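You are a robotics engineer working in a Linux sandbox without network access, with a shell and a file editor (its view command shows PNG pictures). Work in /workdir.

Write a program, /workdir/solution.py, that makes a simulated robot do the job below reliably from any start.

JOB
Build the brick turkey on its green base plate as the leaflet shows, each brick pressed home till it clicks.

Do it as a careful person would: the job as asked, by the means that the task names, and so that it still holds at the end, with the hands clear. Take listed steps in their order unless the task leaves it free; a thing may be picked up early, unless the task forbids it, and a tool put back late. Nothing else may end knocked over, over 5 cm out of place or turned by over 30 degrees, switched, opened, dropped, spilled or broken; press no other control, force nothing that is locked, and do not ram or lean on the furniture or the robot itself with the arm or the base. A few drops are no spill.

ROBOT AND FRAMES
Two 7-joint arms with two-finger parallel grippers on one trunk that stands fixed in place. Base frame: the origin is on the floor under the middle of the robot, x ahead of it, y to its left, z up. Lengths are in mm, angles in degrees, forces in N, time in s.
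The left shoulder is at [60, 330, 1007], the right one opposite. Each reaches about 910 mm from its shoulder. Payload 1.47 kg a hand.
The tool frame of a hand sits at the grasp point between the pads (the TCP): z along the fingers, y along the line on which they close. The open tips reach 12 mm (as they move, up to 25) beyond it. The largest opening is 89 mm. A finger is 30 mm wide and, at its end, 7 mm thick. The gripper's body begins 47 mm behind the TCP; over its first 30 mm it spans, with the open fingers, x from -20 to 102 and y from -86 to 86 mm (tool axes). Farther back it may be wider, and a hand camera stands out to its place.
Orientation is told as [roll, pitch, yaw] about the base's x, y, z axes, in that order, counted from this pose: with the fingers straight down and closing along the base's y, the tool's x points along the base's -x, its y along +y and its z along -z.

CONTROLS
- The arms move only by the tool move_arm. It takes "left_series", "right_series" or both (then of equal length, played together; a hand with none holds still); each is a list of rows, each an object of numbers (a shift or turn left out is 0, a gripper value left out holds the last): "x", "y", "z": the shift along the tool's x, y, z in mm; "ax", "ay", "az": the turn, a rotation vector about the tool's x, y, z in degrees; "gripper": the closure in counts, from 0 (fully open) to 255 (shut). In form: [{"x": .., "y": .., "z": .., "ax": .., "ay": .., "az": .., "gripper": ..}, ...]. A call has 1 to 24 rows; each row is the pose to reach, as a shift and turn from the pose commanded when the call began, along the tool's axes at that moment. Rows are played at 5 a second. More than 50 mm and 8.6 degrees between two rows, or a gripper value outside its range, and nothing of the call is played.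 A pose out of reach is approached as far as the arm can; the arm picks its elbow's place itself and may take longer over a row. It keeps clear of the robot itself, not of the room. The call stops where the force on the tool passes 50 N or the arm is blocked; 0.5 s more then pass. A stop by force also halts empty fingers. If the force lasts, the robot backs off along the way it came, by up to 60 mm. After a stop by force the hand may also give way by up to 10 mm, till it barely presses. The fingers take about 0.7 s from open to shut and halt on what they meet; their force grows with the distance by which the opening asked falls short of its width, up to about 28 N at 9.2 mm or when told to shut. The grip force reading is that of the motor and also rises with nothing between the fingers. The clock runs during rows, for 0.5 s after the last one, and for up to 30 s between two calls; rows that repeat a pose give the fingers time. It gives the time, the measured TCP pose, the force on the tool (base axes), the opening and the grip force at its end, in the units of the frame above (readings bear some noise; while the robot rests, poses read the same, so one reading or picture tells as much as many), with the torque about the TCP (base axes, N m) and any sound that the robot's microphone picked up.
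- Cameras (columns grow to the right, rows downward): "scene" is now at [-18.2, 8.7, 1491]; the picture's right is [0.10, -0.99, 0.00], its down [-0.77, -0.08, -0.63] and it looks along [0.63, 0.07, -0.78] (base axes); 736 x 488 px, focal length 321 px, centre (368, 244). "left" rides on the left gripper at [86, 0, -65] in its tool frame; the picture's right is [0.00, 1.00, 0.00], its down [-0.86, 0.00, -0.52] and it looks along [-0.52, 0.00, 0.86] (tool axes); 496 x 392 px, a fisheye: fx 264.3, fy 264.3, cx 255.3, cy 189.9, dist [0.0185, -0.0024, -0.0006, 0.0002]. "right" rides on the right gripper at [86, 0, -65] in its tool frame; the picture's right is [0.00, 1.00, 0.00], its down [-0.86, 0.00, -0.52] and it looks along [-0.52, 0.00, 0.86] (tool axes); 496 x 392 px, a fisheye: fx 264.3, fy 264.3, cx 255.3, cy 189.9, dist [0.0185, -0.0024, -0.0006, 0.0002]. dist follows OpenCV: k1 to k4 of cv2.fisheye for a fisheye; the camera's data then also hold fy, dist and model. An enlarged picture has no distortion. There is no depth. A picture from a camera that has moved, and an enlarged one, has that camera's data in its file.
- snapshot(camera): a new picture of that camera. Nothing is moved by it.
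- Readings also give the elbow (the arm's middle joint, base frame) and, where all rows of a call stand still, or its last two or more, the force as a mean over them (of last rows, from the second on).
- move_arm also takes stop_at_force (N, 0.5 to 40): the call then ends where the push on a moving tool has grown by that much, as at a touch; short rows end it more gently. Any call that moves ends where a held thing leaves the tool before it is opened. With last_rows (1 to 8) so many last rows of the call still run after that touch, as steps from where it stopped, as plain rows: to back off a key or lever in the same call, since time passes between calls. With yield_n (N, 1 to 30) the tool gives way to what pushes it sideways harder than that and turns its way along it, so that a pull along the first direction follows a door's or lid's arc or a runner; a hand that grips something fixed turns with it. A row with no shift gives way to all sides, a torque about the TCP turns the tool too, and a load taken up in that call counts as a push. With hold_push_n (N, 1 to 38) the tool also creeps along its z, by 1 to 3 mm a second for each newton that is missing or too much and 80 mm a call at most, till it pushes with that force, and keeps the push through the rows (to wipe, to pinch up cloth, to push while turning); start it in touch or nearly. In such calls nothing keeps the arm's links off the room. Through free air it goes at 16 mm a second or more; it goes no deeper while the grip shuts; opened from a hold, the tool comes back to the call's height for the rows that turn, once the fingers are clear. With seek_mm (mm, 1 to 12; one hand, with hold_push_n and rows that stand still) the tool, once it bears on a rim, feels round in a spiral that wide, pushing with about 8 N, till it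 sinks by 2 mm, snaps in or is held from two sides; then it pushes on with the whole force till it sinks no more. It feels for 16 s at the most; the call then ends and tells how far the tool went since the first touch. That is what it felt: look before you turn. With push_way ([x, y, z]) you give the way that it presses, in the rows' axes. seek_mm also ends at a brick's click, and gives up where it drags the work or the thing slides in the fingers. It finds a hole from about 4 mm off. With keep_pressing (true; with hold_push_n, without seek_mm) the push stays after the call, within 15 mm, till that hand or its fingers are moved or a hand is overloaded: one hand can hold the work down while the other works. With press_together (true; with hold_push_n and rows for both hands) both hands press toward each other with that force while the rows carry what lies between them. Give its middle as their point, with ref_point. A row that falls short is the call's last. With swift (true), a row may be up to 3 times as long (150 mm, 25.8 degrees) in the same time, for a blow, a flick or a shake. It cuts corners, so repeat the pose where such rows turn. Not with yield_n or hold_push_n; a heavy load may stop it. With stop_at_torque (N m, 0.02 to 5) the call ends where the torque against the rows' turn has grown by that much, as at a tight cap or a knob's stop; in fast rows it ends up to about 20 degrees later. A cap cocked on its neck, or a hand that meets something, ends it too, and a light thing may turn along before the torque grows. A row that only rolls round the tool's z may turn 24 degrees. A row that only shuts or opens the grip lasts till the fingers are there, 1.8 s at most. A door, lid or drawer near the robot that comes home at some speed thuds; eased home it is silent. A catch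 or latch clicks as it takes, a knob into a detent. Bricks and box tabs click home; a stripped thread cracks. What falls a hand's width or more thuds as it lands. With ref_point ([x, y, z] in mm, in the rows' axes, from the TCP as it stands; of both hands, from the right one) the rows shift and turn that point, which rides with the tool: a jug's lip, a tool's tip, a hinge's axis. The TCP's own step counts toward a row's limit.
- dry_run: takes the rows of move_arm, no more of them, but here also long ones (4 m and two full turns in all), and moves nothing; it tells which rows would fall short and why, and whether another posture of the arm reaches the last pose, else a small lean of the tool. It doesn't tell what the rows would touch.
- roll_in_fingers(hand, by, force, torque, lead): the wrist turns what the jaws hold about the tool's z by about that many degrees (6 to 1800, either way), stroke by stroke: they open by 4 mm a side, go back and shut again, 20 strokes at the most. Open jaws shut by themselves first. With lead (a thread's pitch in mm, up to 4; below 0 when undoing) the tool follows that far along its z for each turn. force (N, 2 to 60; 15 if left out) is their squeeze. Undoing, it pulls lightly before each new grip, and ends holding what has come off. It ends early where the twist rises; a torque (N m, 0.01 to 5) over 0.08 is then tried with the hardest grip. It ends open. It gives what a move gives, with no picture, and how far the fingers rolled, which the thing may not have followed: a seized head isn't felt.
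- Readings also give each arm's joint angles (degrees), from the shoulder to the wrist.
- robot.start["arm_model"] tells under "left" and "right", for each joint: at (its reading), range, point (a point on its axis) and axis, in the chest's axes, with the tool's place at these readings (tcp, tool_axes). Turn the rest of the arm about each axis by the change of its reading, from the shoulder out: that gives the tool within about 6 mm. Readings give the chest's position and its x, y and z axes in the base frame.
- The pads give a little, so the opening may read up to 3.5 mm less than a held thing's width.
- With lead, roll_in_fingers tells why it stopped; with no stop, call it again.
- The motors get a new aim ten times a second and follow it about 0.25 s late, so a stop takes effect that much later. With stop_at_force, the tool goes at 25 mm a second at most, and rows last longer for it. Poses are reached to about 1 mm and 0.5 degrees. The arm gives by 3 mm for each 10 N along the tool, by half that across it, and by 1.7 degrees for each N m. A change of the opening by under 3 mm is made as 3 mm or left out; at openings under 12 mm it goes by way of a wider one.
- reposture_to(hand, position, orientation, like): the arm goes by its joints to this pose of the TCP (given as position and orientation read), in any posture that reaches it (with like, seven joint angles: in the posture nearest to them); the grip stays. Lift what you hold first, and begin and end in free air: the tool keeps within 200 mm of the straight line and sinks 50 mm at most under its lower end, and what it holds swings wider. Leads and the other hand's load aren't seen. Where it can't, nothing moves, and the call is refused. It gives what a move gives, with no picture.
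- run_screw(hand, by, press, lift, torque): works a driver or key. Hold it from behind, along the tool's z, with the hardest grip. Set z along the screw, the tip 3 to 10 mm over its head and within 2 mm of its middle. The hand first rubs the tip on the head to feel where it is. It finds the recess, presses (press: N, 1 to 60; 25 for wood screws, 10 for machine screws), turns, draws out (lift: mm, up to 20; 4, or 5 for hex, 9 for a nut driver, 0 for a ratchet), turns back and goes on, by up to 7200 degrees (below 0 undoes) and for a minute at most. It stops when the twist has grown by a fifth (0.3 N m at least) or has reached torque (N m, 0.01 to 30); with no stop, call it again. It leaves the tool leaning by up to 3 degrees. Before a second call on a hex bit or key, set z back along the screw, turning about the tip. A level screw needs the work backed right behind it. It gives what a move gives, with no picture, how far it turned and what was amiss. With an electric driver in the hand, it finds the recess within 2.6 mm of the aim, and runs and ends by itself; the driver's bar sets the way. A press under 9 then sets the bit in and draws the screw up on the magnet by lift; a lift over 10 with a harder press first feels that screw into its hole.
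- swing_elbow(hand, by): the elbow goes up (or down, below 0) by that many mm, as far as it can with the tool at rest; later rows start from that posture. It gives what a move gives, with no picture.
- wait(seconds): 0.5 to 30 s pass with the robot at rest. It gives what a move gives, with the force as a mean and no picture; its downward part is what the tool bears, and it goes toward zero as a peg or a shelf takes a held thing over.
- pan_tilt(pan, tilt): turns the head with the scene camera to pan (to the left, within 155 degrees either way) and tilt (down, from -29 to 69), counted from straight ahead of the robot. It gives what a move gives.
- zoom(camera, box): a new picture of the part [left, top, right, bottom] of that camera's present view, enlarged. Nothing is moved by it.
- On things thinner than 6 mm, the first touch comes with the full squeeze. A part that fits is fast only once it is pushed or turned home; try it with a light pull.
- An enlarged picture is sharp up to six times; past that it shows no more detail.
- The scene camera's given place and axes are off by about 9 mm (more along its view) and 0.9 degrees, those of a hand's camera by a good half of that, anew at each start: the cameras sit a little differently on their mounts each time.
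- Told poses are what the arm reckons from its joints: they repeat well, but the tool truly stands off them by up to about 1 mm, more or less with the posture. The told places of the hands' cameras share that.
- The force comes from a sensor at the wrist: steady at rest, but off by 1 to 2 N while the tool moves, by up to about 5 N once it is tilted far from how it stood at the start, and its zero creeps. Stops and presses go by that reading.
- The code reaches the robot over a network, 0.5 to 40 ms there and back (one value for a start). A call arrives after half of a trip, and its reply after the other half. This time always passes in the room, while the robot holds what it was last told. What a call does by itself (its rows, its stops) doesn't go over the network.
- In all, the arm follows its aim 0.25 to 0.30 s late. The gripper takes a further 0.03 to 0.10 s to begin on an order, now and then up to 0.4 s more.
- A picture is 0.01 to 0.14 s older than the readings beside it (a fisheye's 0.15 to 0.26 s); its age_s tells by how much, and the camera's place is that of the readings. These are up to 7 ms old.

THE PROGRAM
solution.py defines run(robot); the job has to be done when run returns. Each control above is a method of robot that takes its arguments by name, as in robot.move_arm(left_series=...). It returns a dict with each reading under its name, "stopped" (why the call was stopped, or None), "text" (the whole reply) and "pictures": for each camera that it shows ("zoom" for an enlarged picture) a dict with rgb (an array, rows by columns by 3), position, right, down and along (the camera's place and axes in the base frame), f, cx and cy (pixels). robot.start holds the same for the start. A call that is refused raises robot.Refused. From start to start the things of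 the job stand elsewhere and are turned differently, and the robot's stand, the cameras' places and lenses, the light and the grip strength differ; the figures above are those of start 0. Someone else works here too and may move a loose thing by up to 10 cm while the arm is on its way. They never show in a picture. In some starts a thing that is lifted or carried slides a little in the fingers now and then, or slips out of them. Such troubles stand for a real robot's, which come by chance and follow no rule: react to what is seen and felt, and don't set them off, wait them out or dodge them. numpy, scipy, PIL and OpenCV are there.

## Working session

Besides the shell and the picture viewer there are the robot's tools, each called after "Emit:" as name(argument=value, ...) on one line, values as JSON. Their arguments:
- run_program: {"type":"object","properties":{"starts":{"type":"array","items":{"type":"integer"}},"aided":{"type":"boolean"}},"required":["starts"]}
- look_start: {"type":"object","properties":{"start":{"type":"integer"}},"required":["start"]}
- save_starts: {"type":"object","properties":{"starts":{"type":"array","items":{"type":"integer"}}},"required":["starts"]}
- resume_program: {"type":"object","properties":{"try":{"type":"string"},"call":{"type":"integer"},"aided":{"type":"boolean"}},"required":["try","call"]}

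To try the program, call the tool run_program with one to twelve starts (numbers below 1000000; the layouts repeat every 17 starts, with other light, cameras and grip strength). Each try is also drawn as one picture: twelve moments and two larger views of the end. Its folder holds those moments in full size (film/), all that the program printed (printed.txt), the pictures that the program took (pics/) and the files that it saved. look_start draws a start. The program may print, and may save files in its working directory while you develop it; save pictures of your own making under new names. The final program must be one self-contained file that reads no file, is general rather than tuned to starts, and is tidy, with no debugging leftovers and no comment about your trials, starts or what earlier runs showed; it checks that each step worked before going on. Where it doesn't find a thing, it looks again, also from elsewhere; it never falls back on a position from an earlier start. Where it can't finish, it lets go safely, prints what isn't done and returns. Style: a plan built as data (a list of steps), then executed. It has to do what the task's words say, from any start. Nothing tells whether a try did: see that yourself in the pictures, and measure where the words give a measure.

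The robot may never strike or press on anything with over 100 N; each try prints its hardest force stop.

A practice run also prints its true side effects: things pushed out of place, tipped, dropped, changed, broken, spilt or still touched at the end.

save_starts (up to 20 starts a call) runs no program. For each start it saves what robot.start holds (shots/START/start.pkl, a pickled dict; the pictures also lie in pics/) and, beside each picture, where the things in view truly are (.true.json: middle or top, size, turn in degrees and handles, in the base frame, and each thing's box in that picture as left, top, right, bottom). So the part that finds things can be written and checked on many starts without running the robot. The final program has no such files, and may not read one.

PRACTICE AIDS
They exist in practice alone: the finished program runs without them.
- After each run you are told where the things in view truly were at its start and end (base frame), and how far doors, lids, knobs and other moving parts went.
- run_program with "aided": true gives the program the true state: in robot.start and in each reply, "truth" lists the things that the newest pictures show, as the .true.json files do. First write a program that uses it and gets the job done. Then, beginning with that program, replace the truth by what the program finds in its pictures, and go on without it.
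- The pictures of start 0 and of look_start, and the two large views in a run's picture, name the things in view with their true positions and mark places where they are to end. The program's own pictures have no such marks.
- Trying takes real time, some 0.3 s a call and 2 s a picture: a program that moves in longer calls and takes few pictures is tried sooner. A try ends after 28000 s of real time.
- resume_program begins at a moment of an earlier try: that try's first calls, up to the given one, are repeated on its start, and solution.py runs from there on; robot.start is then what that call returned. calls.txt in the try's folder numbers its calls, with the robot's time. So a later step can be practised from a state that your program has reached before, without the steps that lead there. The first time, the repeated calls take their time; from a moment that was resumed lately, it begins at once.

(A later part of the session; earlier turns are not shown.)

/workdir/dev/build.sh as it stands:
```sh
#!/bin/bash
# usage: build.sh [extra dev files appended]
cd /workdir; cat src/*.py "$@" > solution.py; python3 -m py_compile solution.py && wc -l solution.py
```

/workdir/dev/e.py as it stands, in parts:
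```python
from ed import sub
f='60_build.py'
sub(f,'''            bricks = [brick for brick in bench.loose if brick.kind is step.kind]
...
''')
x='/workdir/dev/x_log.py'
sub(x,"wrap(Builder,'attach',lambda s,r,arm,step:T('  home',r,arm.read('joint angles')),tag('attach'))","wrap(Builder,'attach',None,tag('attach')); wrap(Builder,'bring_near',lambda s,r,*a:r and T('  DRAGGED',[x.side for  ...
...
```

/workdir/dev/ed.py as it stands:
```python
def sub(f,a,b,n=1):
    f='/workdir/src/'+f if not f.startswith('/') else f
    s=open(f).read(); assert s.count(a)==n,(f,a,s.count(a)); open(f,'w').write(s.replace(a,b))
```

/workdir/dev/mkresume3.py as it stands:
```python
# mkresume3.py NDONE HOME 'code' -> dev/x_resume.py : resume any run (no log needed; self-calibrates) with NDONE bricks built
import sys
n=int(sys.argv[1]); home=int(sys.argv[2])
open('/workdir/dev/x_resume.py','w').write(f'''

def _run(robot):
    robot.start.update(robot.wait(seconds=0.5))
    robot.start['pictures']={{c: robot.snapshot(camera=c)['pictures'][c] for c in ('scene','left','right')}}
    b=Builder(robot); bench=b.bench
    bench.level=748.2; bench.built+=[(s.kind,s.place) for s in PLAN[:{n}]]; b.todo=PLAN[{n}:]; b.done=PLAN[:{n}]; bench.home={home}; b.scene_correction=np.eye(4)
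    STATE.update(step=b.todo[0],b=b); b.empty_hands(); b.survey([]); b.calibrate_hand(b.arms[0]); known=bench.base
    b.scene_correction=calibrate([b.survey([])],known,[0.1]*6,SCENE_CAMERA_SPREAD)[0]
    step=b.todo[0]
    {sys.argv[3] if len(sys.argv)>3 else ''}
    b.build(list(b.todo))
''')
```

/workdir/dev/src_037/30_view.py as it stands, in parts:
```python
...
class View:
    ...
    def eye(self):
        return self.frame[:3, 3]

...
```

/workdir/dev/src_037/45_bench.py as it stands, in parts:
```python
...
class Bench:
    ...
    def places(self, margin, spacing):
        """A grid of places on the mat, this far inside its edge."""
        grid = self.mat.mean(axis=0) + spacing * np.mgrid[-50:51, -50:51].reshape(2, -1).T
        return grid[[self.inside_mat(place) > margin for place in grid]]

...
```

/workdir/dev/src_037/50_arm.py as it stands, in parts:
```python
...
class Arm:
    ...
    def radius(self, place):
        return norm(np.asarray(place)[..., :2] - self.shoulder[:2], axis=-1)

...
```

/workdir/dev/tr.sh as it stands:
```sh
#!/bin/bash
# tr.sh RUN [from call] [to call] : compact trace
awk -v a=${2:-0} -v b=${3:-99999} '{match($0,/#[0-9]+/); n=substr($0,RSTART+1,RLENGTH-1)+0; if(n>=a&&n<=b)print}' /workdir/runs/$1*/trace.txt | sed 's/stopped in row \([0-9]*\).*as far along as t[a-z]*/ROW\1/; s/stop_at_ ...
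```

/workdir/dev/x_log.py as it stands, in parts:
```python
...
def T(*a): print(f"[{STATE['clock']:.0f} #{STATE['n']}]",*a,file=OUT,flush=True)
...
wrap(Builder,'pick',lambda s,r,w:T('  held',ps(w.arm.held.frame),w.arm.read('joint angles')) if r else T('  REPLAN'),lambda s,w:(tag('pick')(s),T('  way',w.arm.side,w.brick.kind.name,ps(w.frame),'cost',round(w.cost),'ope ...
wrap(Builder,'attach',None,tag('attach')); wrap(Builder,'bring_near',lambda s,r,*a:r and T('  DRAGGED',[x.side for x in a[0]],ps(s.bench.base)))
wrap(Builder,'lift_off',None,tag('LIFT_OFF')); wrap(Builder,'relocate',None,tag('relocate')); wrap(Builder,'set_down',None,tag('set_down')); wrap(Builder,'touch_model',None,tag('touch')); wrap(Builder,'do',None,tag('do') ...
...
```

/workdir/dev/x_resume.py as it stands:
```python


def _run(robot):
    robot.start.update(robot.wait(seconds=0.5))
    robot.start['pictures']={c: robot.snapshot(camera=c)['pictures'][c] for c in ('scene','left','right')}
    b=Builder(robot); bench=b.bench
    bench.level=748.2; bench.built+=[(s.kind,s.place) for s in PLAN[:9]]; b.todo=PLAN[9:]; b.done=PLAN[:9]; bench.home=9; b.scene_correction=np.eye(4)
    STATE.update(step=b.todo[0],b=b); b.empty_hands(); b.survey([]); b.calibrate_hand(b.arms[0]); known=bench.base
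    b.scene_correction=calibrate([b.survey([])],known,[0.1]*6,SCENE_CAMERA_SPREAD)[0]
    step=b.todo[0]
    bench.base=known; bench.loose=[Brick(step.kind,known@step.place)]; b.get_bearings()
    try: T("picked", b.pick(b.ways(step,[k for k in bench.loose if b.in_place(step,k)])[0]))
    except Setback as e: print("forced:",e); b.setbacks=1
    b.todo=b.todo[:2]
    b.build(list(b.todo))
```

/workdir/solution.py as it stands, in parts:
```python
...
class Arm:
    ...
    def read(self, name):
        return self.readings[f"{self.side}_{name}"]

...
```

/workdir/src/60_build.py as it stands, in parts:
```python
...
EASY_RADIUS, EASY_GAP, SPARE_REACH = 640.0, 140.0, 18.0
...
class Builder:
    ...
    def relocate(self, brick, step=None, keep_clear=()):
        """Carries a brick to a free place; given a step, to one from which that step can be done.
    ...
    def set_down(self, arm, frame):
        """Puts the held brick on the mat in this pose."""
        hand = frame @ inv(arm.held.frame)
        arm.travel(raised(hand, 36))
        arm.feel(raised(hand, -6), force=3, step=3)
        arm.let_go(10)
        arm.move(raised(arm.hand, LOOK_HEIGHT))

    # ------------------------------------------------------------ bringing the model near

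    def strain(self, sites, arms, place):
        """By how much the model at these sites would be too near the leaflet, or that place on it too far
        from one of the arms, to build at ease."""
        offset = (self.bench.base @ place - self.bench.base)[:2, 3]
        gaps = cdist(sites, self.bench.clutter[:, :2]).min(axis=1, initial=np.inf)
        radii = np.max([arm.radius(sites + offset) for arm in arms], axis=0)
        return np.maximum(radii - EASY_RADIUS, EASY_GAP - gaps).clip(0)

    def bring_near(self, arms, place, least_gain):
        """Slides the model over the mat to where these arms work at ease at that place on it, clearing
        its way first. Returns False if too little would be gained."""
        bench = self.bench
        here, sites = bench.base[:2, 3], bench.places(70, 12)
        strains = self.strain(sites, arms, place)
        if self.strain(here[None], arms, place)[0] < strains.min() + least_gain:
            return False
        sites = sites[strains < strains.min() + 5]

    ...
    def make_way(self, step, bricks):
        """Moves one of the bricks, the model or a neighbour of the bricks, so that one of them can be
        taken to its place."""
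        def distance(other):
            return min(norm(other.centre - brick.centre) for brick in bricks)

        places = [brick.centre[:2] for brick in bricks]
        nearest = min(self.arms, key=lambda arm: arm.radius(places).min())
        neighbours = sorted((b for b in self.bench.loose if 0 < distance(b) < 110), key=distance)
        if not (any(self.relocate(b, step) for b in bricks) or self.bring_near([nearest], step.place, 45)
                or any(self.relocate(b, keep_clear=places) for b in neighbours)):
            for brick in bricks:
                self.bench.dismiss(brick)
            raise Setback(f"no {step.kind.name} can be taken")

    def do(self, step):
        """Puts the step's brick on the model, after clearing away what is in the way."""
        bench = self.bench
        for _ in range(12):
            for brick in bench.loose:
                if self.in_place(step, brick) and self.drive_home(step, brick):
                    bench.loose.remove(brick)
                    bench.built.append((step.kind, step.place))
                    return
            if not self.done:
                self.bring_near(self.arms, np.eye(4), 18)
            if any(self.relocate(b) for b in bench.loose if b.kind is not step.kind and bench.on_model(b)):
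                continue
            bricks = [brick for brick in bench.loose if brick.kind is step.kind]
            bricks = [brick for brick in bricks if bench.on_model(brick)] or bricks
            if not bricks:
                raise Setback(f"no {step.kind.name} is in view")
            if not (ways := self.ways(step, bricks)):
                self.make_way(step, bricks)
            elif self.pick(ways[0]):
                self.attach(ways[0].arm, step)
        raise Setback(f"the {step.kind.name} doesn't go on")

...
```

Emit:
resume_program(try="034_start100", call=323)

```text
start 100: the program ran to its end; ended at 718 s after 93 calls; force stops 0; side effects: none; picture: runs/042_start100/film.png
truly, at the start (base frame, mm): green base plate middle [729.0, 89.0, 753.0], turned -20.0 degrees; orange two-by-four building plate middle [607.0, 299.0, 753.0], turned -15.0 degrees; brown two-by-four brick middle [589.0, 8.0, 760.0], turned 151.0 degrees; brown two-by-four brick middle [660.0, -266.0, 760.0], turned -175.0 degrees; red two-by-three brick middle [665.0, -198.0, 760.0], turned 89.0 degrees; red two-by-three brick middle [688.0, 298.0, 760.0], turned 77.0 degrees; brown two-by-four brick middle [701.0, -45.0, 760.0], turned -106.0 degrees; orange two-by-four brick middle [579.0, -180.0, 760.0], turned -84.0 degrees; orange two-by-four brick middle [809.0, 336.0, 760.0], turned 41.0 degrees; yellow two-by-four brick middle [644.0, 411.0, 760.0], turned 159.0 degrees; yellow two-by-two sloped brick middle [562.0, 73.0, 760.0], turned -158.0 degrees; yellow two-by-two sloped brick middle [568.0, 468.0, 760.0], turned -109.0 degrees; red two-by-two brick middle [765.0, 490.0, 756.0], turned -174.0 degrees; yellow two-by-three building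 plate middle [795.0, 430.0, 753.0], turned 146.0 degrees; brown two-by-two brick middle [741.0, 206.0, 760.0], turned 90.0 degrees; black round brick middle [673.0, 226.0, 760.0], turned -92.0 degrees
truly, at the end (base frame, mm): green base plate middle [622.0, -1.0, 753.0], turned -17.0 degrees; orange two-by-four building plate middle [631.0, 30.0, 760.0], turned -17.0 degrees; brown two-by-four brick middle [622.0, -1.0, 766.0], turned 163.0 degrees; brown two-by-four brick middle [622.0, -1.0, 785.0], turned 163.0 degrees; orange two-by-four brick middle [643.0, -41.0, 805.0], turned -17.0 degrees; orange two-by-four brick middle [582.0, -22.0, 804.0], turned -17.0 degrees; yellow two-by-four brick middle [612.0, -31.0, 824.0], turned 163.0 degrees; yellow two-by-two sloped brick middle [566.0, -18.0, 824.0], turned 163.0 degrees; yellow two-by-two sloped brick middle [658.0, -45.0, 824.0], turned -17.0 degrees; red two-by-two brick middle [765.0, 490.0, 756.0], turned -174.0 degrees; yellow two-by-three building plate middle [795.0, 430.0, 753.0], turned 147.0 degrees; brown two-by-two brick middle [643.0, 148.0, 760.0], turned 90.0 degrees; black round brick middle [619.0, 243.0, 760.0], turned -92.0 degrees
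[651 #56] forced: the yellow sloped brick holds on to the model
The turkey is built.
```

```bash
cd /workdir && grep -A14 LIFT_OFF runs/042_start100/trace.txt | sed 's/  */ /g' | cut -c1-170 | head -30; grep -E "home|PRESSED" runs/042_start100/trace.txt | cut -c1-150 | head
```

```text
[642 #50] LIFT_OFF
[643 #51] move r 1 [661.3, -46.2, 857.0] [0.1, 0.3, 163.6] F [0.0, -0.1, -1.5] w 31.6 27.1 
[644 #53] spot green base plate 10 ('0.81 0.86', [0.7, -1.1, 12.3, -0.2, 0.1, 0.3], '[622.6 -1.7 760.5] yaw 163.8 tilt [-0.2 0.1]')
[646 #54] move r 5 {'stop_at_force': 3} [661.8, -45.8, 845.3] [0.1, 0.2, 163.6] F [-0.3, -0.4, 0.4] w 31.6 26.2 stopped in row 5 ( 
[650 #55] move r 20 {'stop_at_force': 19} [660.8, -46.7, 845.1] [-0.2, 0.4, 163.5] F [-0.6, -0.4, 0.9] w 31.6 26.7 stopped in row 16 
[650 #55] PRESSED step 7 (yellow sloped brick) grip click False [-0.46 1.53 0.58 -0.3 0.2 0.26]
[651 #56] move r 1 [660.8, -46.6, 845.0] [-0.2, 0.4, 163.5] F [0.2, -0.1, -0.1] w 39.7 0.1 
[651 #56] SETBACK in lift_off the yellow sloped brick holds on to the model
[651 #56] empty
[652 #57] move r 1 [660.1, -45.6, 882.6] [-0.2, 0.5, 163.5] F [0.1, -0.1, -0.1] w 39.7 0.1 
[652 #57] survey
[658 #58] move r 20 [260.7, -499.6, 999.5] [0.0, -0.1, -119.9] F [0.2, -0.1, -0.3] w 39.7 0.2 
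[658 #60] spot green base plate 10 ('0.78 0.80', [0.2, -0.3, 0.2, -0.1, -0.1, -0.4], '[622.1 -0.9 748.4] yaw 163.1 tilt [-0.1 -0.1]')
[658 #63] base [622.1 -0.9 748.4] yaw 163.1 tilt [-0.1 -0.1] level 748.2 hints [array([631., 245.]), array([629., 251.])] doubt []
[658 #63] loose yellow sloped brick [659.4 -46.2 813. ] yaw -16.1 tilt [-0. -0.1]
[650 #55]   PRESSED step 7 (yellow sloped brick) grip click False [-0.46  1.53  0.58 -0.3   0.2   0.26]
[658 #63] drive_home
[679 #71]   PRESSED step 7 (yellow sloped brick) tips click True 
[680 #72]   home True 10 10
[709 #88]   PRESSED step 7 (yellow sloped brick) grip click True [ 0.3   0.2  -0.09  0.07  0.6   0.17]
[711 #90] drive_home
[711 #90]   home True 11 11
```

```bash
cd /workdir && cp -r src dev/src_043 && dev/build.sh dev/x_log.py dev/x_drop.py
```

```text
1860 solution.py
```

Emit:
run_program(starts=[4,8,13,15], aided=true)

```text
start 4: the program ran to its end; ended at 1797 s after 604 calls; force stops 1, the hardest at 50 N; side effects: none; picture: runs/043_start4/film.png
truly, at the start (base frame, mm): green base plate middle [629.0, -100.0, 753.0], turned 149.0 degrees; orange two-by-four building plate middle [759.0, 131.0, 753.0], turned -7.0 degrees; brown two-by-four brick middle [536.0, -239.0, 760.0], turned 23.0 degrees; brown two-by-four brick middle [588.0, -409.0, 760.0], turned -138.0 degrees; red two-by-three brick middle [515.0, -350.0, 760.0], turned 58.0 degrees; red two-by-three brick middle [726.0, 200.0, 760.0], turned 67.0 degrees; brown two-by-four brick middle [699.0, -224.0, 760.0], turned 167.0 degrees; orange two-by-four brick middle [724.0, -317.0, 760.0], turned 143.0 degrees; orange two-by-four brick middle [624.0, 162.0, 760.0], turned 88.0 degrees; yellow two-by-four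 brick middle [566.0, 380.0, 752.0], turned 175.0 degrees; yellow two-by-two sloped brick middle [535.0, 39.0, 760.0], turned 119.0 degrees; yellow two-by-two sloped brick middle [525.0, 118.0, 760.0], turned -141.0 degrees; red two-by-two brick middle [671.0, 284.0, 760.0], turned 69.0 degrees; yellow two-by-three building plate middle [526.0, 295.0, 753.0], turned 148.0 degrees; brown two-by-two brick middle [691.0, 56.0, 760.0], turned 90.0 degrees; black round brick middle [596.0, 45.0, 760.0], turned 63.0 degrees
truly, at the end (base frame, mm): green base plate middle [578.0, -51.0, 753.0], turned 151.0 degrees; orange two-by-four building plate middle [594.0, -23.0, 760.0], turned -29.0 degrees; brown two-by-four brick middle [578.0, -51.0, 785.0], turned -29.0 degrees; brown two-by-four brick middle [578.0, -51.0, 766.0], turned -29.0 degrees; red two-by-three brick middle [584.0, -91.0, 785.0], turned 151.0 degrees; red two-by-three brick middle [542.0, -67.0, 785.0], turned 151.0 degrees; brown two-by-four brick middle [563.0, -79.0, 766.0], turned 151.0 degrees; orange two-by-four brick middle [535.0, -63.0, 805.0], turned -29.0 degrees; orange two-by-four brick middle [591.0, -94.0, 804.0], turned 151.0 degrees; yellow two-by-four brick middle [563.0, -79.0, 824.0], turned 151.0 degrees; yellow two-by-two sloped brick middle [587.0, -136.0, 754.0], turned -6.0 degrees; yellow two-by-two sloped brick middle [525.0, 118.0, 760.0], turned -141.0 degrees; red two-by-two brick middle [671.0, 284.0, 760.0], turned 69.0 degrees; yellow two-by-three building plate middle [526.0, 295.0, 753.0], turned 149.0 degrees; brown two-by-two brick middle [692.0, 56.0, 760.0], turned 90.0 degrees; black round brick middle [596.0, 45.0, 760.0], turned 63.0 degrees
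[155 #89] step 2 (orange 2x4 plate): dropped
[288 #175] step 4 (red 2x3 brick): dropped
[422 #256] step 6 (orange 2x4 brick): dropped
[640 #369] step 7 (yellow sloped brick): dropped
[662 #380] step 7 (yellow sloped brick): no yellow sloped brick can be taken
[828 #404] step 7 (yellow sloped brick): the yellow sloped brick isn't where it was
[957 #424] step 7 (yellow sloped brick): no yellow sloped brick can be taken
[1160 #462] step 7 (yellow sloped brick): no yellow sloped brick can be taken
[1334 #500] step 7 (yellow sloped brick): no yellow sloped brick can be taken
[1578 #551] step 7 (yellow sloped brick): no yellow sloped brick can be taken
[1790 #602] step 7 (yellow sloped brick): no yellow sloped brick can be taken
Not done: step 7 (yellow sloped brick), step 7 (yellow sloped brick), step 8 (red 2x2 brick), step 9 (yellow 2x3 plate), step 10 (brown 2x2 brick), step 11 (black round brick)

start 8: the program ran to its end; ended at 800 s after 499 calls; force stops 0; side effects: none; picture: runs/043_start8/film.png
truly, at the start (base frame, mm): green base plate middle [667.0, 95.0, 753.0], turned -95.0 degrees; orange two-by-four building plate middle [469.0, 407.0, 753.0], turned 154.0 degrees; brown two-by-four brick middle [496.0, 133.0, 760.0], turned -71.0 degrees; brown two-by-four brick middle [626.0, -251.0, 760.0], turned 85.0 degrees; red two-by-three brick middle [690.0, -178.0, 760.0], turned -50.0 degrees; red two-by-three brick middle [722.0, 285.0, 760.0], turned 62.0 degrees; brown two-by-four brick middle [611.0, -69.0, 760.0], turned -97.0 degrees; orange two-by-four brick middle [539.0, -139.0, 760.0], turned -64.0 degrees; orange two-by-four brick middle [561.0, 363.0, 760.0], turned 56.0 degrees; yellow two-by-four brick middle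 [705.0, 421.0, 760.0], turned 172.0 degrees; yellow two-by-two sloped brick middle [441.0, 218.0, 757.0], turned 144.0 degrees; yellow two-by-two sloped brick middle [659.0, 316.0, 760.0], turned -75.0 degrees; red two-by-two brick middle [700.0, 473.0, 760.0], turned -11.0 degrees; yellow two-by-three building plate middle [570.0, 490.0, 750.0], turned 93.0 degrees; brown two-by-two brick middle [641.0, 206.0, 760.0], turned 90.0 degrees; black round brick middle [540.0, -59.0, 760.0], turned -123.0 degrees
truly, at the end (base frame, mm): green base plate middle [575.0, 35.0, 753.0], turned -85.0 degrees; orange two-by-four building plate middle [607.0, 38.0, 760.0], turned 95.0 degrees; brown two-by-four brick middle [575.0, 35.0, 785.0], turned -85.0 degrees; brown two-by-four brick middle [543.0, 33.0, 766.0], turned 95.0 degrees; red two-by-three brick middle [545.0, 9.0, 785.0], turned -85.0 degrees; red two-by-three brick middle [541.0, 56.0, 785.0], turned 95.0 degrees; brown two-by-four brick middle [575.0, 35.0, 766.0], turned -85.0 degrees; orange two-by-four brick middle [546.0, 1.0, 805.0], turned -85.0 degrees; orange two-by-four brick middle [540.0, 65.0, 804.0], turned 95.0 degrees; yellow two-by-four brick middle [543.0, 33.0, 824.0], turned 95.0 degrees; yellow two-by-two sloped brick middle [539.0, 80.0, 824.0], turned 95.0 degrees; yellow two-by-two sloped brick middle [547.0, -15.0, 824.0], turned -85.0 degrees; red two-by-two brick middle [575.0, 35.0, 805.0], turned 95.0 degrees; yellow two-by-three building plate middle [583.0, 36.0, 817.0], turned -175.0 degrees; brown two-by-two brick middle [575.0, 35.0, 830.0], turned 95.0 degrees; black round brick middle [576.0, 35.0, 849.0], turned 5.0 degrees
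[183 #117] step 3 (brown 2x4 brick): dropped
[307 #195] step 5 (brown 2x4 brick): dropped
[436 #280] step 7 (yellow 2x4 brick): dropped
[544 #353] step 8 (red 2x2 brick): dropped
[714 #452] step 11 (black round brick): dropped
The turkey is built.

start 13: the program ran to its end; ended at 978 s after 601 calls; force stops 0; side effects: none; picture: runs/043_start13/film.png
truly, at the start (base frame, mm): green base plate middle [659.0, -85.0, 753.0], turned 61.0 degrees; orange two-by-four building plate middle [740.0, 133.0, 753.0], turned -171.0 degrees; brown two-by-four brick middle [526.0, -91.0, 760.0], turned -4.0 degrees; brown two-by-four brick middle [582.0, -438.0, 760.0], turned 84.0 degrees; red two-by-three brick middle [498.0, -323.0, 760.0], turned 111.0 degrees; red two-by-three brick middle [680.0, 213.0, 760.0], turned 119.0 degrees; brown two-by-four brick middle [534.0, -199.0, 760.0], turned -15.0 degrees; orange two-by-four brick middle [668.0, -278.0, 760.0], turned -33.0 degrees; orange two-by-four brick middle [647.0, 130.0, 760.0], turned 144.0 degrees; yellow two-by-four brick middle [722.0, 298.0, 760.0], turned -82.0 degrees; yellow two-by-two sloped brick middle [516.0, 27.0, 760.0], turned 153.0 degrees; yellow two-by-two sloped brick middle [466.0, 160.0, 760.0], turned 45.0 degrees; red two-by-two brick middle [577.0, 238.0, 760.0], turned -36.0 degrees; yellow two-by-three building plate middle [516.0, 350.0, 750.0], turned 52.0 degrees; brown two-by-two brick middle [641.0, 56.0, 760.0], turned 90.0 degrees; black round brick middle [573.0, 76.0, 760.0], turned -92.0 degrees
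truly, at the end (base frame, mm): green base plate middle [571.0, -46.0, 753.0], turned 59.0 degrees; orange two-by-four building plate middle [598.0, -62.0, 760.0], turned -121.0 degrees; brown two-by-four brick middle [544.0, -29.0, 766.0], turned 59.0 degrees; brown two-by-four brick middle [571.0, -46.0, 766.0], turned 59.0 degrees; red two-by-three brick middle [531.0, -50.0, 785.0], turned -121.0 degrees; red two-by-three brick middle [556.0, -9.0, 785.0], turned 59.0 degrees; brown two-by-four brick middle [571.0, -46.0, 785.0], turned -121.0 degrees; orange two-by-four brick middle [560.0, -2.0, 805.0], turned 59.0 degrees; orange two-by-four brick middle [527.0, -57.0, 804.0], turned 59.0 degrees; yellow two-by-four brick middle [544.0, -30.0, 824.0], turned -121.0 degrees; yellow two-by-two sloped brick middle [519.0, -71.0, 824.0], turned -121.0 degrees; yellow two-by-two sloped brick middle [568.0, 12.0, 824.0], turned 59.0 degrees; red two-by-two brick middle [571.0, -46.0, 804.0], turned -31.0 degrees; yellow two-by-three building plate middle [578.0, -50.0, 817.0], turned -31.0 degrees; brown two-by-two brick middle [571.0, -46.0, 830.0], turned 59.0 degrees; black round brick middle [572.0, -46.0, 849.0], turned 149.0 degrees
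[136 #78] step 2 (orange 2x4 plate): dropped
[186 #101] step 2 (orange 2x4 plate): no orange 2x4 plate can be taken
[302 #171] step 2 (orange 2x4 plate): no orange 2x4 plate is in view
[468 #282] step 4 (red 2x3 brick): dropped
[582 #355] step 6 (orange 2x4 brick): dropped
[712 #437] step 7 (yellow sloped brick): dropped
[837 #516] step 9 (yellow 2x3 plate): dropped
The turkey is built.

start 15: the program ran to its end; ended at 2604 s after 977 calls; force stops 0; side effects: turkey on the floor; picture: runs/043_start15/film.png
truly, at the start (base frame, mm): green base plate middle [729.0, 89.0, 753.0], turned -20.0 degrees; orange two-by-four building plate middle [607.0, 299.0, 753.0], turned -15.0 degrees; brown two-by-four brick middle [589.0, 8.0, 760.0], turned 151.0 degrees; brown two-by-four brick middle [660.0, -266.0, 760.0], turned -175.0 degrees; red two-by-three brick middle [665.0, -198.0, 760.0], turned 89.0 degrees; red two-by-three brick middle [688.0, 298.0, 760.0], turned 77.0 degrees; brown two-by-four brick middle [701.0, -45.0, 760.0], turned -106.0 degrees; orange two-by-four brick middle [579.0, -180.0, 760.0], turned -84.0 degrees; orange two-by-four brick middle [809.0, 336.0, 760.0], turned 41.0 degrees; yellow two-by-four brick middle [644.0, 411.0, 760.0], turned 159.0 degrees; yellow two-by-two sloped brick middle [562.0, 73.0, 760.0], turned -158.0 degrees; yellow two-by-two sloped brick middle [568.0, 468.0, 760.0], turned -109.0 degrees; red two-by-two brick middle [765.0, 490.0, 756.0], turned -174.0 degrees; yellow two-by-three building plate middle [795.0, 430.0, 753.0], turned 146.0 degrees; brown two-by-two brick middle [741.0, 206.0, 760.0], turned 90.0 degrees; black round brick middle [673.0, 226.0, 760.0], turned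 -92.0 degrees
truly, at the end (base frame, mm): green base plate middle [613.0, 12.0, 753.0], turned -6.0 degrees; orange two-by-four building plate middle [616.0, 44.0, 760.0], turned -6.0 degrees; brown two-by-four brick middle [613.0, 12.0, 766.0], turned 174.0 degrees; brown two-by-four brick middle [613.0, 12.0, 785.0], turned 174.0 degrees; red two-by-three brick middle [586.0, -18.0, 785.0], turned 174.0 degrees; red two-by-three brick middle [633.0, -23.0, 785.0], turned -6.0 degrees; brown two-by-four brick middle [610.0, -20.0, 766.0], turned 174.0 degrees; orange two-by-four brick middle [578.0, -17.0, 804.0], turned -6.0 degrees; orange two-by-four brick middle [641.0, -23.0, 805.0], turned -6.0 degrees; yellow two-by-four brick middle [609.0, -20.0, 824.0], turned 174.0 degrees; yellow two-by-two sloped brick middle [657.0, -25.0, 824.0], turned -6.0 degrees; yellow two-by-two sloped brick middle [562.0, -15.0, 824.0], turned 174.0 degrees; red two-by-two brick middle [613.0, 12.0, 805.0], turned -96.0 degrees; yellow two-by-three building plate middle [270.0, -89.0, 5.0], turned 47.0 degrees; brown two-by-two brick middle [742.0, 206.0, 760.0], turned 90.0 degrees; black round brick middle [673.0, 226.0, 760.0], turned -92.0 degrees
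[155 #89] step 2 (orange 2x4 plate): dropped
[286 #172] step 4 (red 2x3 brick): dropped
[438 #264] step 6 (orange 2x4 brick): dropped
[497 #283] step 6 (orange 2x4 brick): stopped in row 14 (left hand): the held thing left the tool; the commanded pose is now the measured one
[707 #395] step 7 (yellow sloped brick): stopped in row 4 (left hand): the held thing left the tool; the commanded pose is now the measured one
[772 #427] step 7 (yellow sloped brick): dropped
[834 #456] step 7 (yellow sloped brick): the arm fell short
[1473 #700] step 9 (yellow 2x3 plate): dropped
[1526 #714] step 9 (yellow 2x3 plate): the yellow 2x3 plate isn't where it was
[1800 #780] step 9 (yellow 2x3 plate): no yellow 2x3 plate is in view
[1867 #803] step 9 (yellow 2x3 plate): the fingers didn't close on the yellow 2x3 plate
[2137 #869] step 9 (yellow 2x3 plate): no yellow 2x3 plate is in view
[2265 #889] step 9 (yellow 2x3 plate): the yellow 2x3 plate isn't where it was
[2538 #954] step 9 (yellow 2x3 plate): no yellow 2x3 plate is in view
[2599 #975] step 9 (yellow 2x3 plate): the yellow 2x3 plate holds on to the model
Not done: step 9 (yellow 2x3 plate), step 10 (brown 2x2 brick), step 11 (black round brick)
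```

```bash
cd /workdir; W=170 dev/tr.sh 043_start4 369 425 | grep -v "move\|loose [rb]\|loose yellow 2x" | head -50; grep -A1 "passed its limit" runs/043_start4/trace.txt | sed 's/  */ /g' | cut -c1-200; echo; W=230 dev/tr.sh 043_start15 438 457 | grep -v "loose" | tail -16
```

```text
[640 #369] DROPPED step 7 (yellow sloped brick)
[640 #369] SETBACK in attach dropped
[640 #369] empty
[641 #370] survey
[648 #374] spot green base plate 10 ('0.83 0.88', [-2.7, 1.4, 1.9, -0.1, 0.2, 0.7], '[575.5 -51. 749.8] yaw 150.8 tilt [-0. 0.4]')
[648 #377] base [575.5 -51. 749.8] yaw 150.8 tilt [-0. 0.4] level 747.8500069463545 hints [array([ 567. , -138.83])] doubt [('yellow sloped brick', '[ 589.6 -137.1 764.8]
[648 #377] loose yellow sloped brick [522.8 117.8 748.3] yaw -140.5 tilt [-0.7 1.2]
[648 #377] truth yellow two-by-two sloped brick [587.0, -136.0, 754.0] -6.0 140 [735.0, 774.0]
[648 #377] truth yellow two-by-two sloped brick [525.0, 118.0, 760.0] -141.0 0 [748.0, 771.0]
[662 #380] STRAY [ 567. -138.83] ['yellow sloped brick'] last ('yellow sloped brick', '[ 593.1 -137.3 758.5] yaw -178.6 tilt [ -6.6 -130.7]')
[662 #380] truth yellow two-by-two sloped brick [587.0, -136.0, 754.0] -6.0 140 [735.0, 774.0]
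[662 #380] truth yellow two-by-two sloped brick [525.0, 118.0, 760.0] -141.0 0 [748.0, 771.0]
[662 #380] do step 7 (yellow sloped brick)
[662 #380] relocate step 7 (yellow sloped brick)
[662 #380] SETBACK in do no yellow sloped brick can be taken
[662 #380] empty
[693 #381] survey
[696 #384] spot green base plate 10 ('0.84 0.89', [-0.1, -0.0, -0.0, -0.0, -0.0, -0.0], '[575.4 -51. 749.8] yaw 150.8 tilt [-0. 0.4]')
[696 #387] base [575.4 -51. 749.8] yaw 150.8 tilt [-0. 0.4] level 747.8500069463545 hints [array([ 565. , -138.85])] doubt []
[696 #387] loose yellow sloped brick [522.8 117.8 748.3] yaw -140.5 tilt [-0.7 1.1]
[696 #387] truth yellow two-by-two sloped brick [587.0, -136.0, 754.0] -6.0 140 [735.0, 774.0]
[696 #387] truth yellow two-by-two sloped brick [525.0, 118.0, 760.0] -141.0 0 [748.0, 771.0]
[711 #390] STRAY [ 565. -138.85] ['yellow sloped brick'] last ('black round brick', '[594.4 45.1 748. ] yaw 63.6 tilt [-0. -0.5]')
[711 #390] truth yellow two-by-two sloped brick [587.0, -136.0, 754.0] -6.0 140 [735.0, 774.0]
[711 #390] truth yellow two-by-two sloped brick [525.0, 118.0, 760.0] -141.0 0 [748.0, 771.0]
[744 #393] STRAY [575.4 -50.97] ['yellow sloped brick'] last ('black round brick', '[594.4 45.1 748. ] yaw 63.6 tilt [-0. -0.5]')
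[744 #393] truth yellow two-by-two sloped brick [587.0, -136.0, 754.0] -6.0 140 [735.0, 774.0]
[744 #393] truth yellow two-by-two sloped brick [525.0, 118.0, 760.0] -141.0 0 [748.0, 771.0]
[776 #396] STRAY [575.4 -50.97] ['yellow sloped brick'] last ('black round brick', '[594.4 45.1 748. ] yaw 63.6 tilt [-0. -0.5]')
[776 #396] truth yellow two-by-two sloped brick [587.0, -136.0, 754.0] -6.0 140 [735.0, 774.0]
[776 #396] truth yellow two-by-two sloped brick [525.0, 118.0, 760.0] -141.0 0 [748.0, 771.0]
[815 #400] STRAY [575.4 -50.97] ['yellow sloped brick'] last ('yellow sloped brick', '[589.3 -63.1 799.9] yaw 60.0 tilt [17.6 -8.4]')
[815 #400] truth yellow two-by-two sloped brick [587.0, -136.0, 754.0] -6.0 140 [735.0, 774.0]
[815 #400] truth yellow two-by-two sloped brick [525.0, 118.0, 760.0] -141.0 0 [748.0, 771.0]
[815 #400] do step 7 (yellow sloped brick)
[815 #400] relocate step 7 (yellow sloped brick)
[815 #400] pick
[815 #400] way right yellow sloped brick [589.3 -63.1 799.9] yaw 60.0 tilt [17.6 -8.4] cost 498 opening 43.4
[828 #404] spot yellow sloped brick 1 None
[828 #404] RECONSIDER False False
[828 #404] SETBACK in pick the yellow sloped brick isn't where it was
[828 #404] empty
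[831 #405] survey
[836 #408] spot green base plate 10 ('0.84 0.88', [0.0, 0.0, 0.0, 0.0, -0.0, -0.0], '[575.4 -51. 749.8] yaw 150.8 tilt [-0. 0.4]')
[836 #411] base [575.4 -51. 749.8] yaw 150.8 tilt [-0. 0.4] level 747.8500069463545 hints [array([ 566. , -138.85])] doubt []
[836 #411] loose yellow sloped brick [522.8 117.8 748.3] yaw -140.5 tilt [-0.7 1.2]
[836 #411] truth yellow two-by-two sloped brick [587.0, -136.0, 754.0] -6.0 140 [735.0, 774.0]
[836 #411] truth yellow two-by-two sloped brick [525.0, 118.0, 760.0] -141.0 0 [748.0, 771.0]
[850 #414] STRAY [ 566. -138.85] ['yellow sloped brick'] last ('black round brick', '[594.4 45.1 748. ] yaw 63.6 tilt [ 0. -0.5]')
[850 #414] truth yellow two-by-two sloped brick [587.0, -136.0, 754.0] -6.0 140 [735.0, 774.0]
[218 #128] move r 20 {'stop_at_force': 28.0} [596.6, -22.8, 789.2] [-0.5, 0.4, 150.2] F [0.4, -0.5, 1.4] w 0.0 22.9 stopped in row 14 (right hand): the force on the tool passed its limit at 50 N (the 
[218 #128] PRESSED step 2 (orange 2x4 plate) tips click True 

[814 #448] move l 2 [595.9, 168.9, 878.2] [0.2, 72.0, -172.4] F [0.3, 0.2, -0.1] w 42.2 0.1 
[814 #448] survey
[818 #449] move l 15 [260.2, 500.7, 999.6] [-0.1, -0.1, 119.8] F [0.2, 0.6, 0.1] w 42.2 0.1 
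[818 #452] spot green base plate 10 ('0.84 0.85', [-0.1, 0.0, 0.1, -0.0, -0.0, -0.0], '[615.4 11.8 747.4] yaw 174.7 tilt [ 0.1 -0. ]')
[818 #455] base [615.4 11.8 747.4] yaw 174.7 tilt [ 0.1 -0. ] level 748.4499954705242 hints [] doubt []
[818 #455] truth yellow two-by-two sloped brick [625.0, 172.0, 754.0] -173.0 140 [735.0, 774.0]
[818 #455] truth yellow two-by-two sloped brick [569.0, 489.0, 756.0] -87.0 17 [740.0, 772.0]
[818 #455] relocate step 7 (yellow sloped brick)
[818 #455] pick
[818 #455] way left yellow sloped brick [608.3 168.2 775.1] yaw 108.0 tilt [-32.7 139.4] cost 1396 opening 43.4
[834 #456] move l 20 [563.2, 318.0, 869.5] [2.5, -14.6, 171.3] F [0.4, 0.8, 0.2] w 42.2 0.2 
[834 #456] SHORT [-60.38 147.95 45.73 -5.21 -5.47 -17.47] clock: 833.8 left_position: [563.2, 318.0, 869.5] left_orientation: [2.5, -14.6, 171.3] left_ft_force: [0.4, 0.8, 0.2] left_moment: [-0.1, 0.05, 0.03] left_width: 42.2 left
[834 #456] SETBACK in pick the arm fell short
[834 #456] empty
[834 #457] move l 1 [563.0, 317.8, 869.6] [2.5, -14.6, 171.3] F [0.6, 0.8, 0.1] w 42.2 0.0 
[834 #457] survey
```

```bash
cd /workdir && python3 dev/show.py 043_start4 2>&1 | tail -3; cat dev/show.py | head -30
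```

```text
    while len(ims)%cols and len(ims)>cols: ims.append(np.zeros_like(ims[0]))
          ~~~~~~~~^~~~~
ZeroDivisionError: integer modulo by zero
from lib import *
L=logs(sys.argv[1]); ims=[]
for n in sys.argv[2:]:
    raw=n.endswith('r'); l=[l for l in L if l['n']==int(n.rstrip('r'))][0]; v=view_of(l); items=[]
    if not raw:
        bl=blinds_of(l)
        if l['held']:
            k=KN[l['held'][0]]; f=l['hand']@l['held'][1]; items.append((Outline(v,[(k,I4)],f,bl),f)); bl=bl+[(k,f)]
        items.append((Outline(v,built(l['nbuilt']),l['base'],bl),l['base']))
    im=draw(v,items)
    if not raw:
        for s,f in blinds_of(l): wire(im,v,s,f)
    cv2.putText(im,f"{n} {l['tag']}",(8,30),0,1,(255,255,255),2); ims.append(im)
mont(ims,'/workdir/pics/a.png',cols=min(len(ims),int(os.environ.get('C',3))),size=int(os.environ.get('S',640)))
```

```bash
cd /workdir/dev && PYTHONPATH=. python3 - <<'EOF'
from ed import sub
sub('60_build.py','''    def strain(self, sites, arms, place):
        """By how much the model at these sites would be too near the leaflet, or that place on it too far
        from one of the arms, to build at ease."""
        offset = (self.bench.base @ place - self.bench.base)[:2, 3]
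        gaps = cdist(sites, self.bench.clutter[:, :2]).min(axis=1, initial=np.inf)
        radii = np.max([arm.radius(sites + offset) for arm in arms], axis=0)
        return np.maximum(radii - EASY_RADIUS, EASY_GAP - gaps).clip(0)

    def bring_near(self, arms, place, least_gain):
        """Slides the model over the mat to where these arms work at ease at that place on it, clearing
        its way first. Returns False if too little would be gained."""
        bench = self.bench
        here, sites = bench.base[:2, 3], bench.places(70, 12)
        strains = self.strain(sites, arms, place)
        if self.strain(here[None], arms, place)[0] < strains.min() + least_gain:
            return False
''','''    def strain(self, sites, arms, place, bricks):
        """By how much the model at these sites would be too near the leaflet or those bricks, or that place
        on it too far from one of the arms, to build at ease."""
        offset = (self.bench.base @ place - self.bench.base)[:2, 3]
        things = np.concatenate([self.bench.clutter] + [brick.corners for brick in bricks])
        gaps = cdist(sites, things[:, :2]).min(axis=1, initial=np.inf)
        radii = np.max([arm.radius(sites + offset) for arm in arms], axis=0)
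        return np.maximum(radii - EASY_RADIUS, EASY_GAP - gaps).clip(0)

    def slide_model(self, arms, place=np.eye(4), least_gain=18, away_from=()):
        """Slides the model over the mat to where these arms work at ease at that place on it, clearing
        its way first. Returns False if too little would be gained."""
        bench = self.bench
        here, sites = bench.base[:2, 3], bench.places(70, 12)
        strains = self.strain(sites, arms, place, away_from)
        if self.strain(here[None], arms, place, away_from)[0] < strains.min() + least_gain:
            return False
''')
sub('60_build.py','''    # ------------------------------------------------------------ bringing the model near
''','''    # ------------------------------------------------------------ moving the model
''')
sub('60_build.py','''        if not (any(self.relocate(b, step) for b in bricks) or self.bring_near([nearest], step.place, 45)
                or any(self.relocate(b, keep_clear=places) for b in neighbours)):
''','''        on_mat = [brick for brick in bricks if brick.bottom < self.bench.level + 4]
        if not (any(self.relocate(b, step) for b in bricks) or self.slide_model([nearest], step.place, 45)
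                or any(self.relocate(b, keep_clear=places) for b in neighbours)
                or self.slide_model(self.arms, away_from=on_mat)):
''')
sub('60_build.py','''                self.bring_near(self.arms, np.eye(4), 18)
''','''                self.slide_model(self.arms)
''')
sub('/workdir/dev/x_log.py',"'bring_near'","'slide_model'")
sub('/workdir/dev/x_log.py',"lambda s,r,*a:r and T('  DRAGGED'","lambda s,r,*a,**k:r and T('  DRAGGED'")
EOF
sed -i 's/bring_near/slide_model/g' mock.py; grep -n "bring_near" ../src/*.py *.py | head; NOCLICK=0.3 timeout 300 python3 mock.py 4 15:1 2>&1 | tail -4
python3 mkresume3.py 9 9 'global ATTEMPTS; ATTEMPTS=4; bench.base=known; b.setbacks=1; b.todo=b.todo[:2]' && cd .. && dev/build.sh dev/x_log.py dev/x_resume.py
```

```text
e.py:11:            if not self.done and self.bring_near(self.arms, np.eye(4), 18):
e.py:22:                self.bring_near(self.arms, np.eye(4), 18)
e.py:55:sub(x,"wrap(Builder,'attach',lambda s,r,arm,step:T('  home',r,arm.read('joint angles')),tag('attach'))","wrap(Builder,'attach',None,tag('attach')); wrap(Builder,'bring_near',lambda s,r,*a:r and T('  DRAGGED',[x.side for x in a[0]],ps(s.bench.base)))")
mocklib.py:122:for n,t in (('pick','pick'),('attach','attach'),('set_down','set_down'),('bring_near','near'),('calibrate_hand','calib'),('survey','survey')): tagged(n,t)
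solution_039.py:1491:    def bring_near(self, arms, place, least_gain):
solution_039.py:1673:        if not (any(self.relocate(b, step) for b in bricks) or self.bring_near([nearest], step.place, 45)
solution_039.py:1689:                self.bring_near(self.arms, np.eye(4), 18)
4 The turkey is built.
     15 {'survey': 3, 'set_down': 2, 'drag': 70, 'tips right': 7, 'tips left': 3} clock 532 cpu 10
15:1 The turkey is built.
     15 {'twist ': 1, 'survey': 5, 'set_down': 8, 'tipped': 2, 'drag': 128, 'tips right': 3, 'tips left': 1} clock 591 cpu 24
1854 solution.py
```

Emit:
resume_program(try="043_start4", call=370)

```text
start 4: the program ran to its end; ended at 840 s after 116 calls; force stops 1, the hardest at 50 N; side effects: none; picture: runs/044_start4/film.png
truly, at the start (base frame, mm): green base plate middle [629.0, -100.0, 753.0], turned 149.0 degrees; orange two-by-four building plate middle [759.0, 131.0, 753.0], turned -7.0 degrees; brown two-by-four brick middle [536.0, -239.0, 760.0], turned 23.0 degrees; brown two-by-four brick middle [588.0, -409.0, 760.0], turned -138.0 degrees; red two-by-three brick middle [515.0, -350.0, 760.0], turned 58.0 degrees; red two-by-three brick middle [726.0, 200.0, 760.0], turned 67.0 degrees; brown two-by-four brick middle [699.0, -224.0, 760.0], turned 167.0 degrees; orange two-by-four brick middle [724.0, -317.0, 760.0], turned 143.0 degrees; orange two-by-four brick middle [624.0, 162.0, 760.0], turned 88.0 degrees; yellow two-by-four brick middle [566.0, 380.0, 752.0], turned 175.0 degrees; yellow two-by-two sloped brick middle [535.0, 39.0, 760.0], turned 119.0 degrees; yellow two-by-two sloped brick middle [525.0, 118.0, 760.0], turned -141.0 degrees; red two-by-two brick middle [671.0, 284.0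, 760.0], turned 69.0 degrees; yellow two-by-three building plate middle [526.0, 295.0, 753.0], turned 148.0 degrees; brown two-by-two brick middle [691.0, 56.0, 760.0], turned 90.0 degrees; black round brick middle [596.0, 45.0, 760.0], turned 63.0 degrees
truly, at the end (base frame, mm): green base plate middle [584.0, 20.0, 753.0], turned 150.0 degrees; orange two-by-four building plate middle [600.0, 47.0, 760.0], turned -30.0 degrees; brown two-by-four brick middle [584.0, 20.0, 785.0], turned -30.0 degrees; brown two-by-four brick middle [584.0, 20.0, 766.0], turned -30.0 degrees; red two-by-three brick middle [547.0, 4.0, 785.0], turned 150.0 degrees; brown two-by-four brick middle [568.0, -8.0, 766.0], turned 150.0 degrees; orange two-by-four brick middle [540.0, 8.0, 805.0], turned -30.0 degrees; orange two-by-four brick middle [596.0, -24.0, 804.0], turned 150.0 degrees; yellow two-by-four brick middle [568.0, -8.0, 824.0], turned 150.0 degrees; yellow two-by-two sloped brick middle [526.0, 16.0, 824.0], turned 150.0 degrees; yellow two-by-two sloped brick middle [610.0, -32.0, 824.0], turned -30.0 degrees; red two-by-two brick middle [671.0, 284.0, 760.0], turned 69.0 degrees; yellow two-by-three building plate middle [526.0, 295.0, 753.0], turned 148.0 degrees; brown two-by-two brick middle [692.0, 56.0, 760.0], turned 90.0 degrees; black round brick middle [605.0, 81.0, 760.0], turned 32.0 degrees
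The turkey is built.
```

```bash
cd /workdir; W=150 dev/tr.sh 044_start4 30 200 | grep -E "STRAY|DRAG|way|SETB|relocate|set_down|home|RECON|loose yellow sl" | head -40
```

```text
[678 #36] loose yellow sloped brick [523.6 116.3 748.5] yaw -140.5 tilt [-0.6 0.9]
[678 #36] loose yellow sloped brick [ 569. -135.3 760.4] yaw -9.5 tilt [ 5.2 47.5]
[678 #36] way right yellow sloped brick [523.6 116.3 748.5] yaw -140.5 tilt [-0.6 0.9] cost 437 opening 43.4
[729 #61] drive_home
[729 #61] home True 10 10
[729 #61] relocate step 7 (yellow sloped brick)
[729 #61] relocate
[748 #67] DRAGGED ['left', 'right'] [584.9 18.7 748.7] yaw 150.2 tilt [-0. 0.1]
[748 #67] relocate step 7 (yellow sloped brick)
[748 #67] way right yellow sloped brick [ 569. -135.3 760.4] yaw -9.5 tilt [ 5.2 47.5] cost 56 opening 43.4
[754 #70] RECONSIDER True [ 593.5 -137. 764.1] yaw 172.4 tilt [ -17.5 -139.3]
[754 #70] relocate step 7 (yellow sloped brick)
[754 #70] way right yellow sloped brick [ 593.5 -137. 764.1] yaw 172.4 tilt [ -17.5 -139.3] cost 1334 opening 43.4
[771 #78] set_down
[795 #92] loose yellow sloped brick [ 589.6 -151.9 748.3] yaw 53.3 tilt [ 0.2 -0.3]
[795 #92] way left yellow sloped brick [ 589.6 -151.9 748.3] yaw 53.3 tilt [ 0.2 -0.3] cost 389 opening 43.4
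[833 #113] drive_home
[833 #113] home True 11 11
```

```bash
cd /workdir && dev/build.sh && wc -l solution.py && awk 'length>120' solution.py | head && python -c "import ast;ast.parse(open('solution.py').read())" && grep -n -i -E "debug|truth|open\(|pickle|start [0-9]|trial|TODO" solution.py | head -20
```

```text
1770 solution.py
1770 solution.py
1178:        self.todo, self.done, self.setbacks = [], [], 0
1205:        return Counter(step.kind for step in self.todo) - Counter(brick.kind for brick in self.bench.loose)
1213:            bench.doubtful += [brick for brick in bench.loose if brick.kind is self.todo[0].kind]
1444:        bench, step, start = self.bench, self.todo[0], arm.hand
1740:        self.survey([step.kind for step in self.todo])
1747:        self.todo = list(plan)
1748:        while self.todo and self.setbacks < ATTEMPTS:
1749:            step = self.todo[0]
1754:                self.done.append(self.todo.pop(0))
1763:        left = [str(step) for step in self.todo]
```

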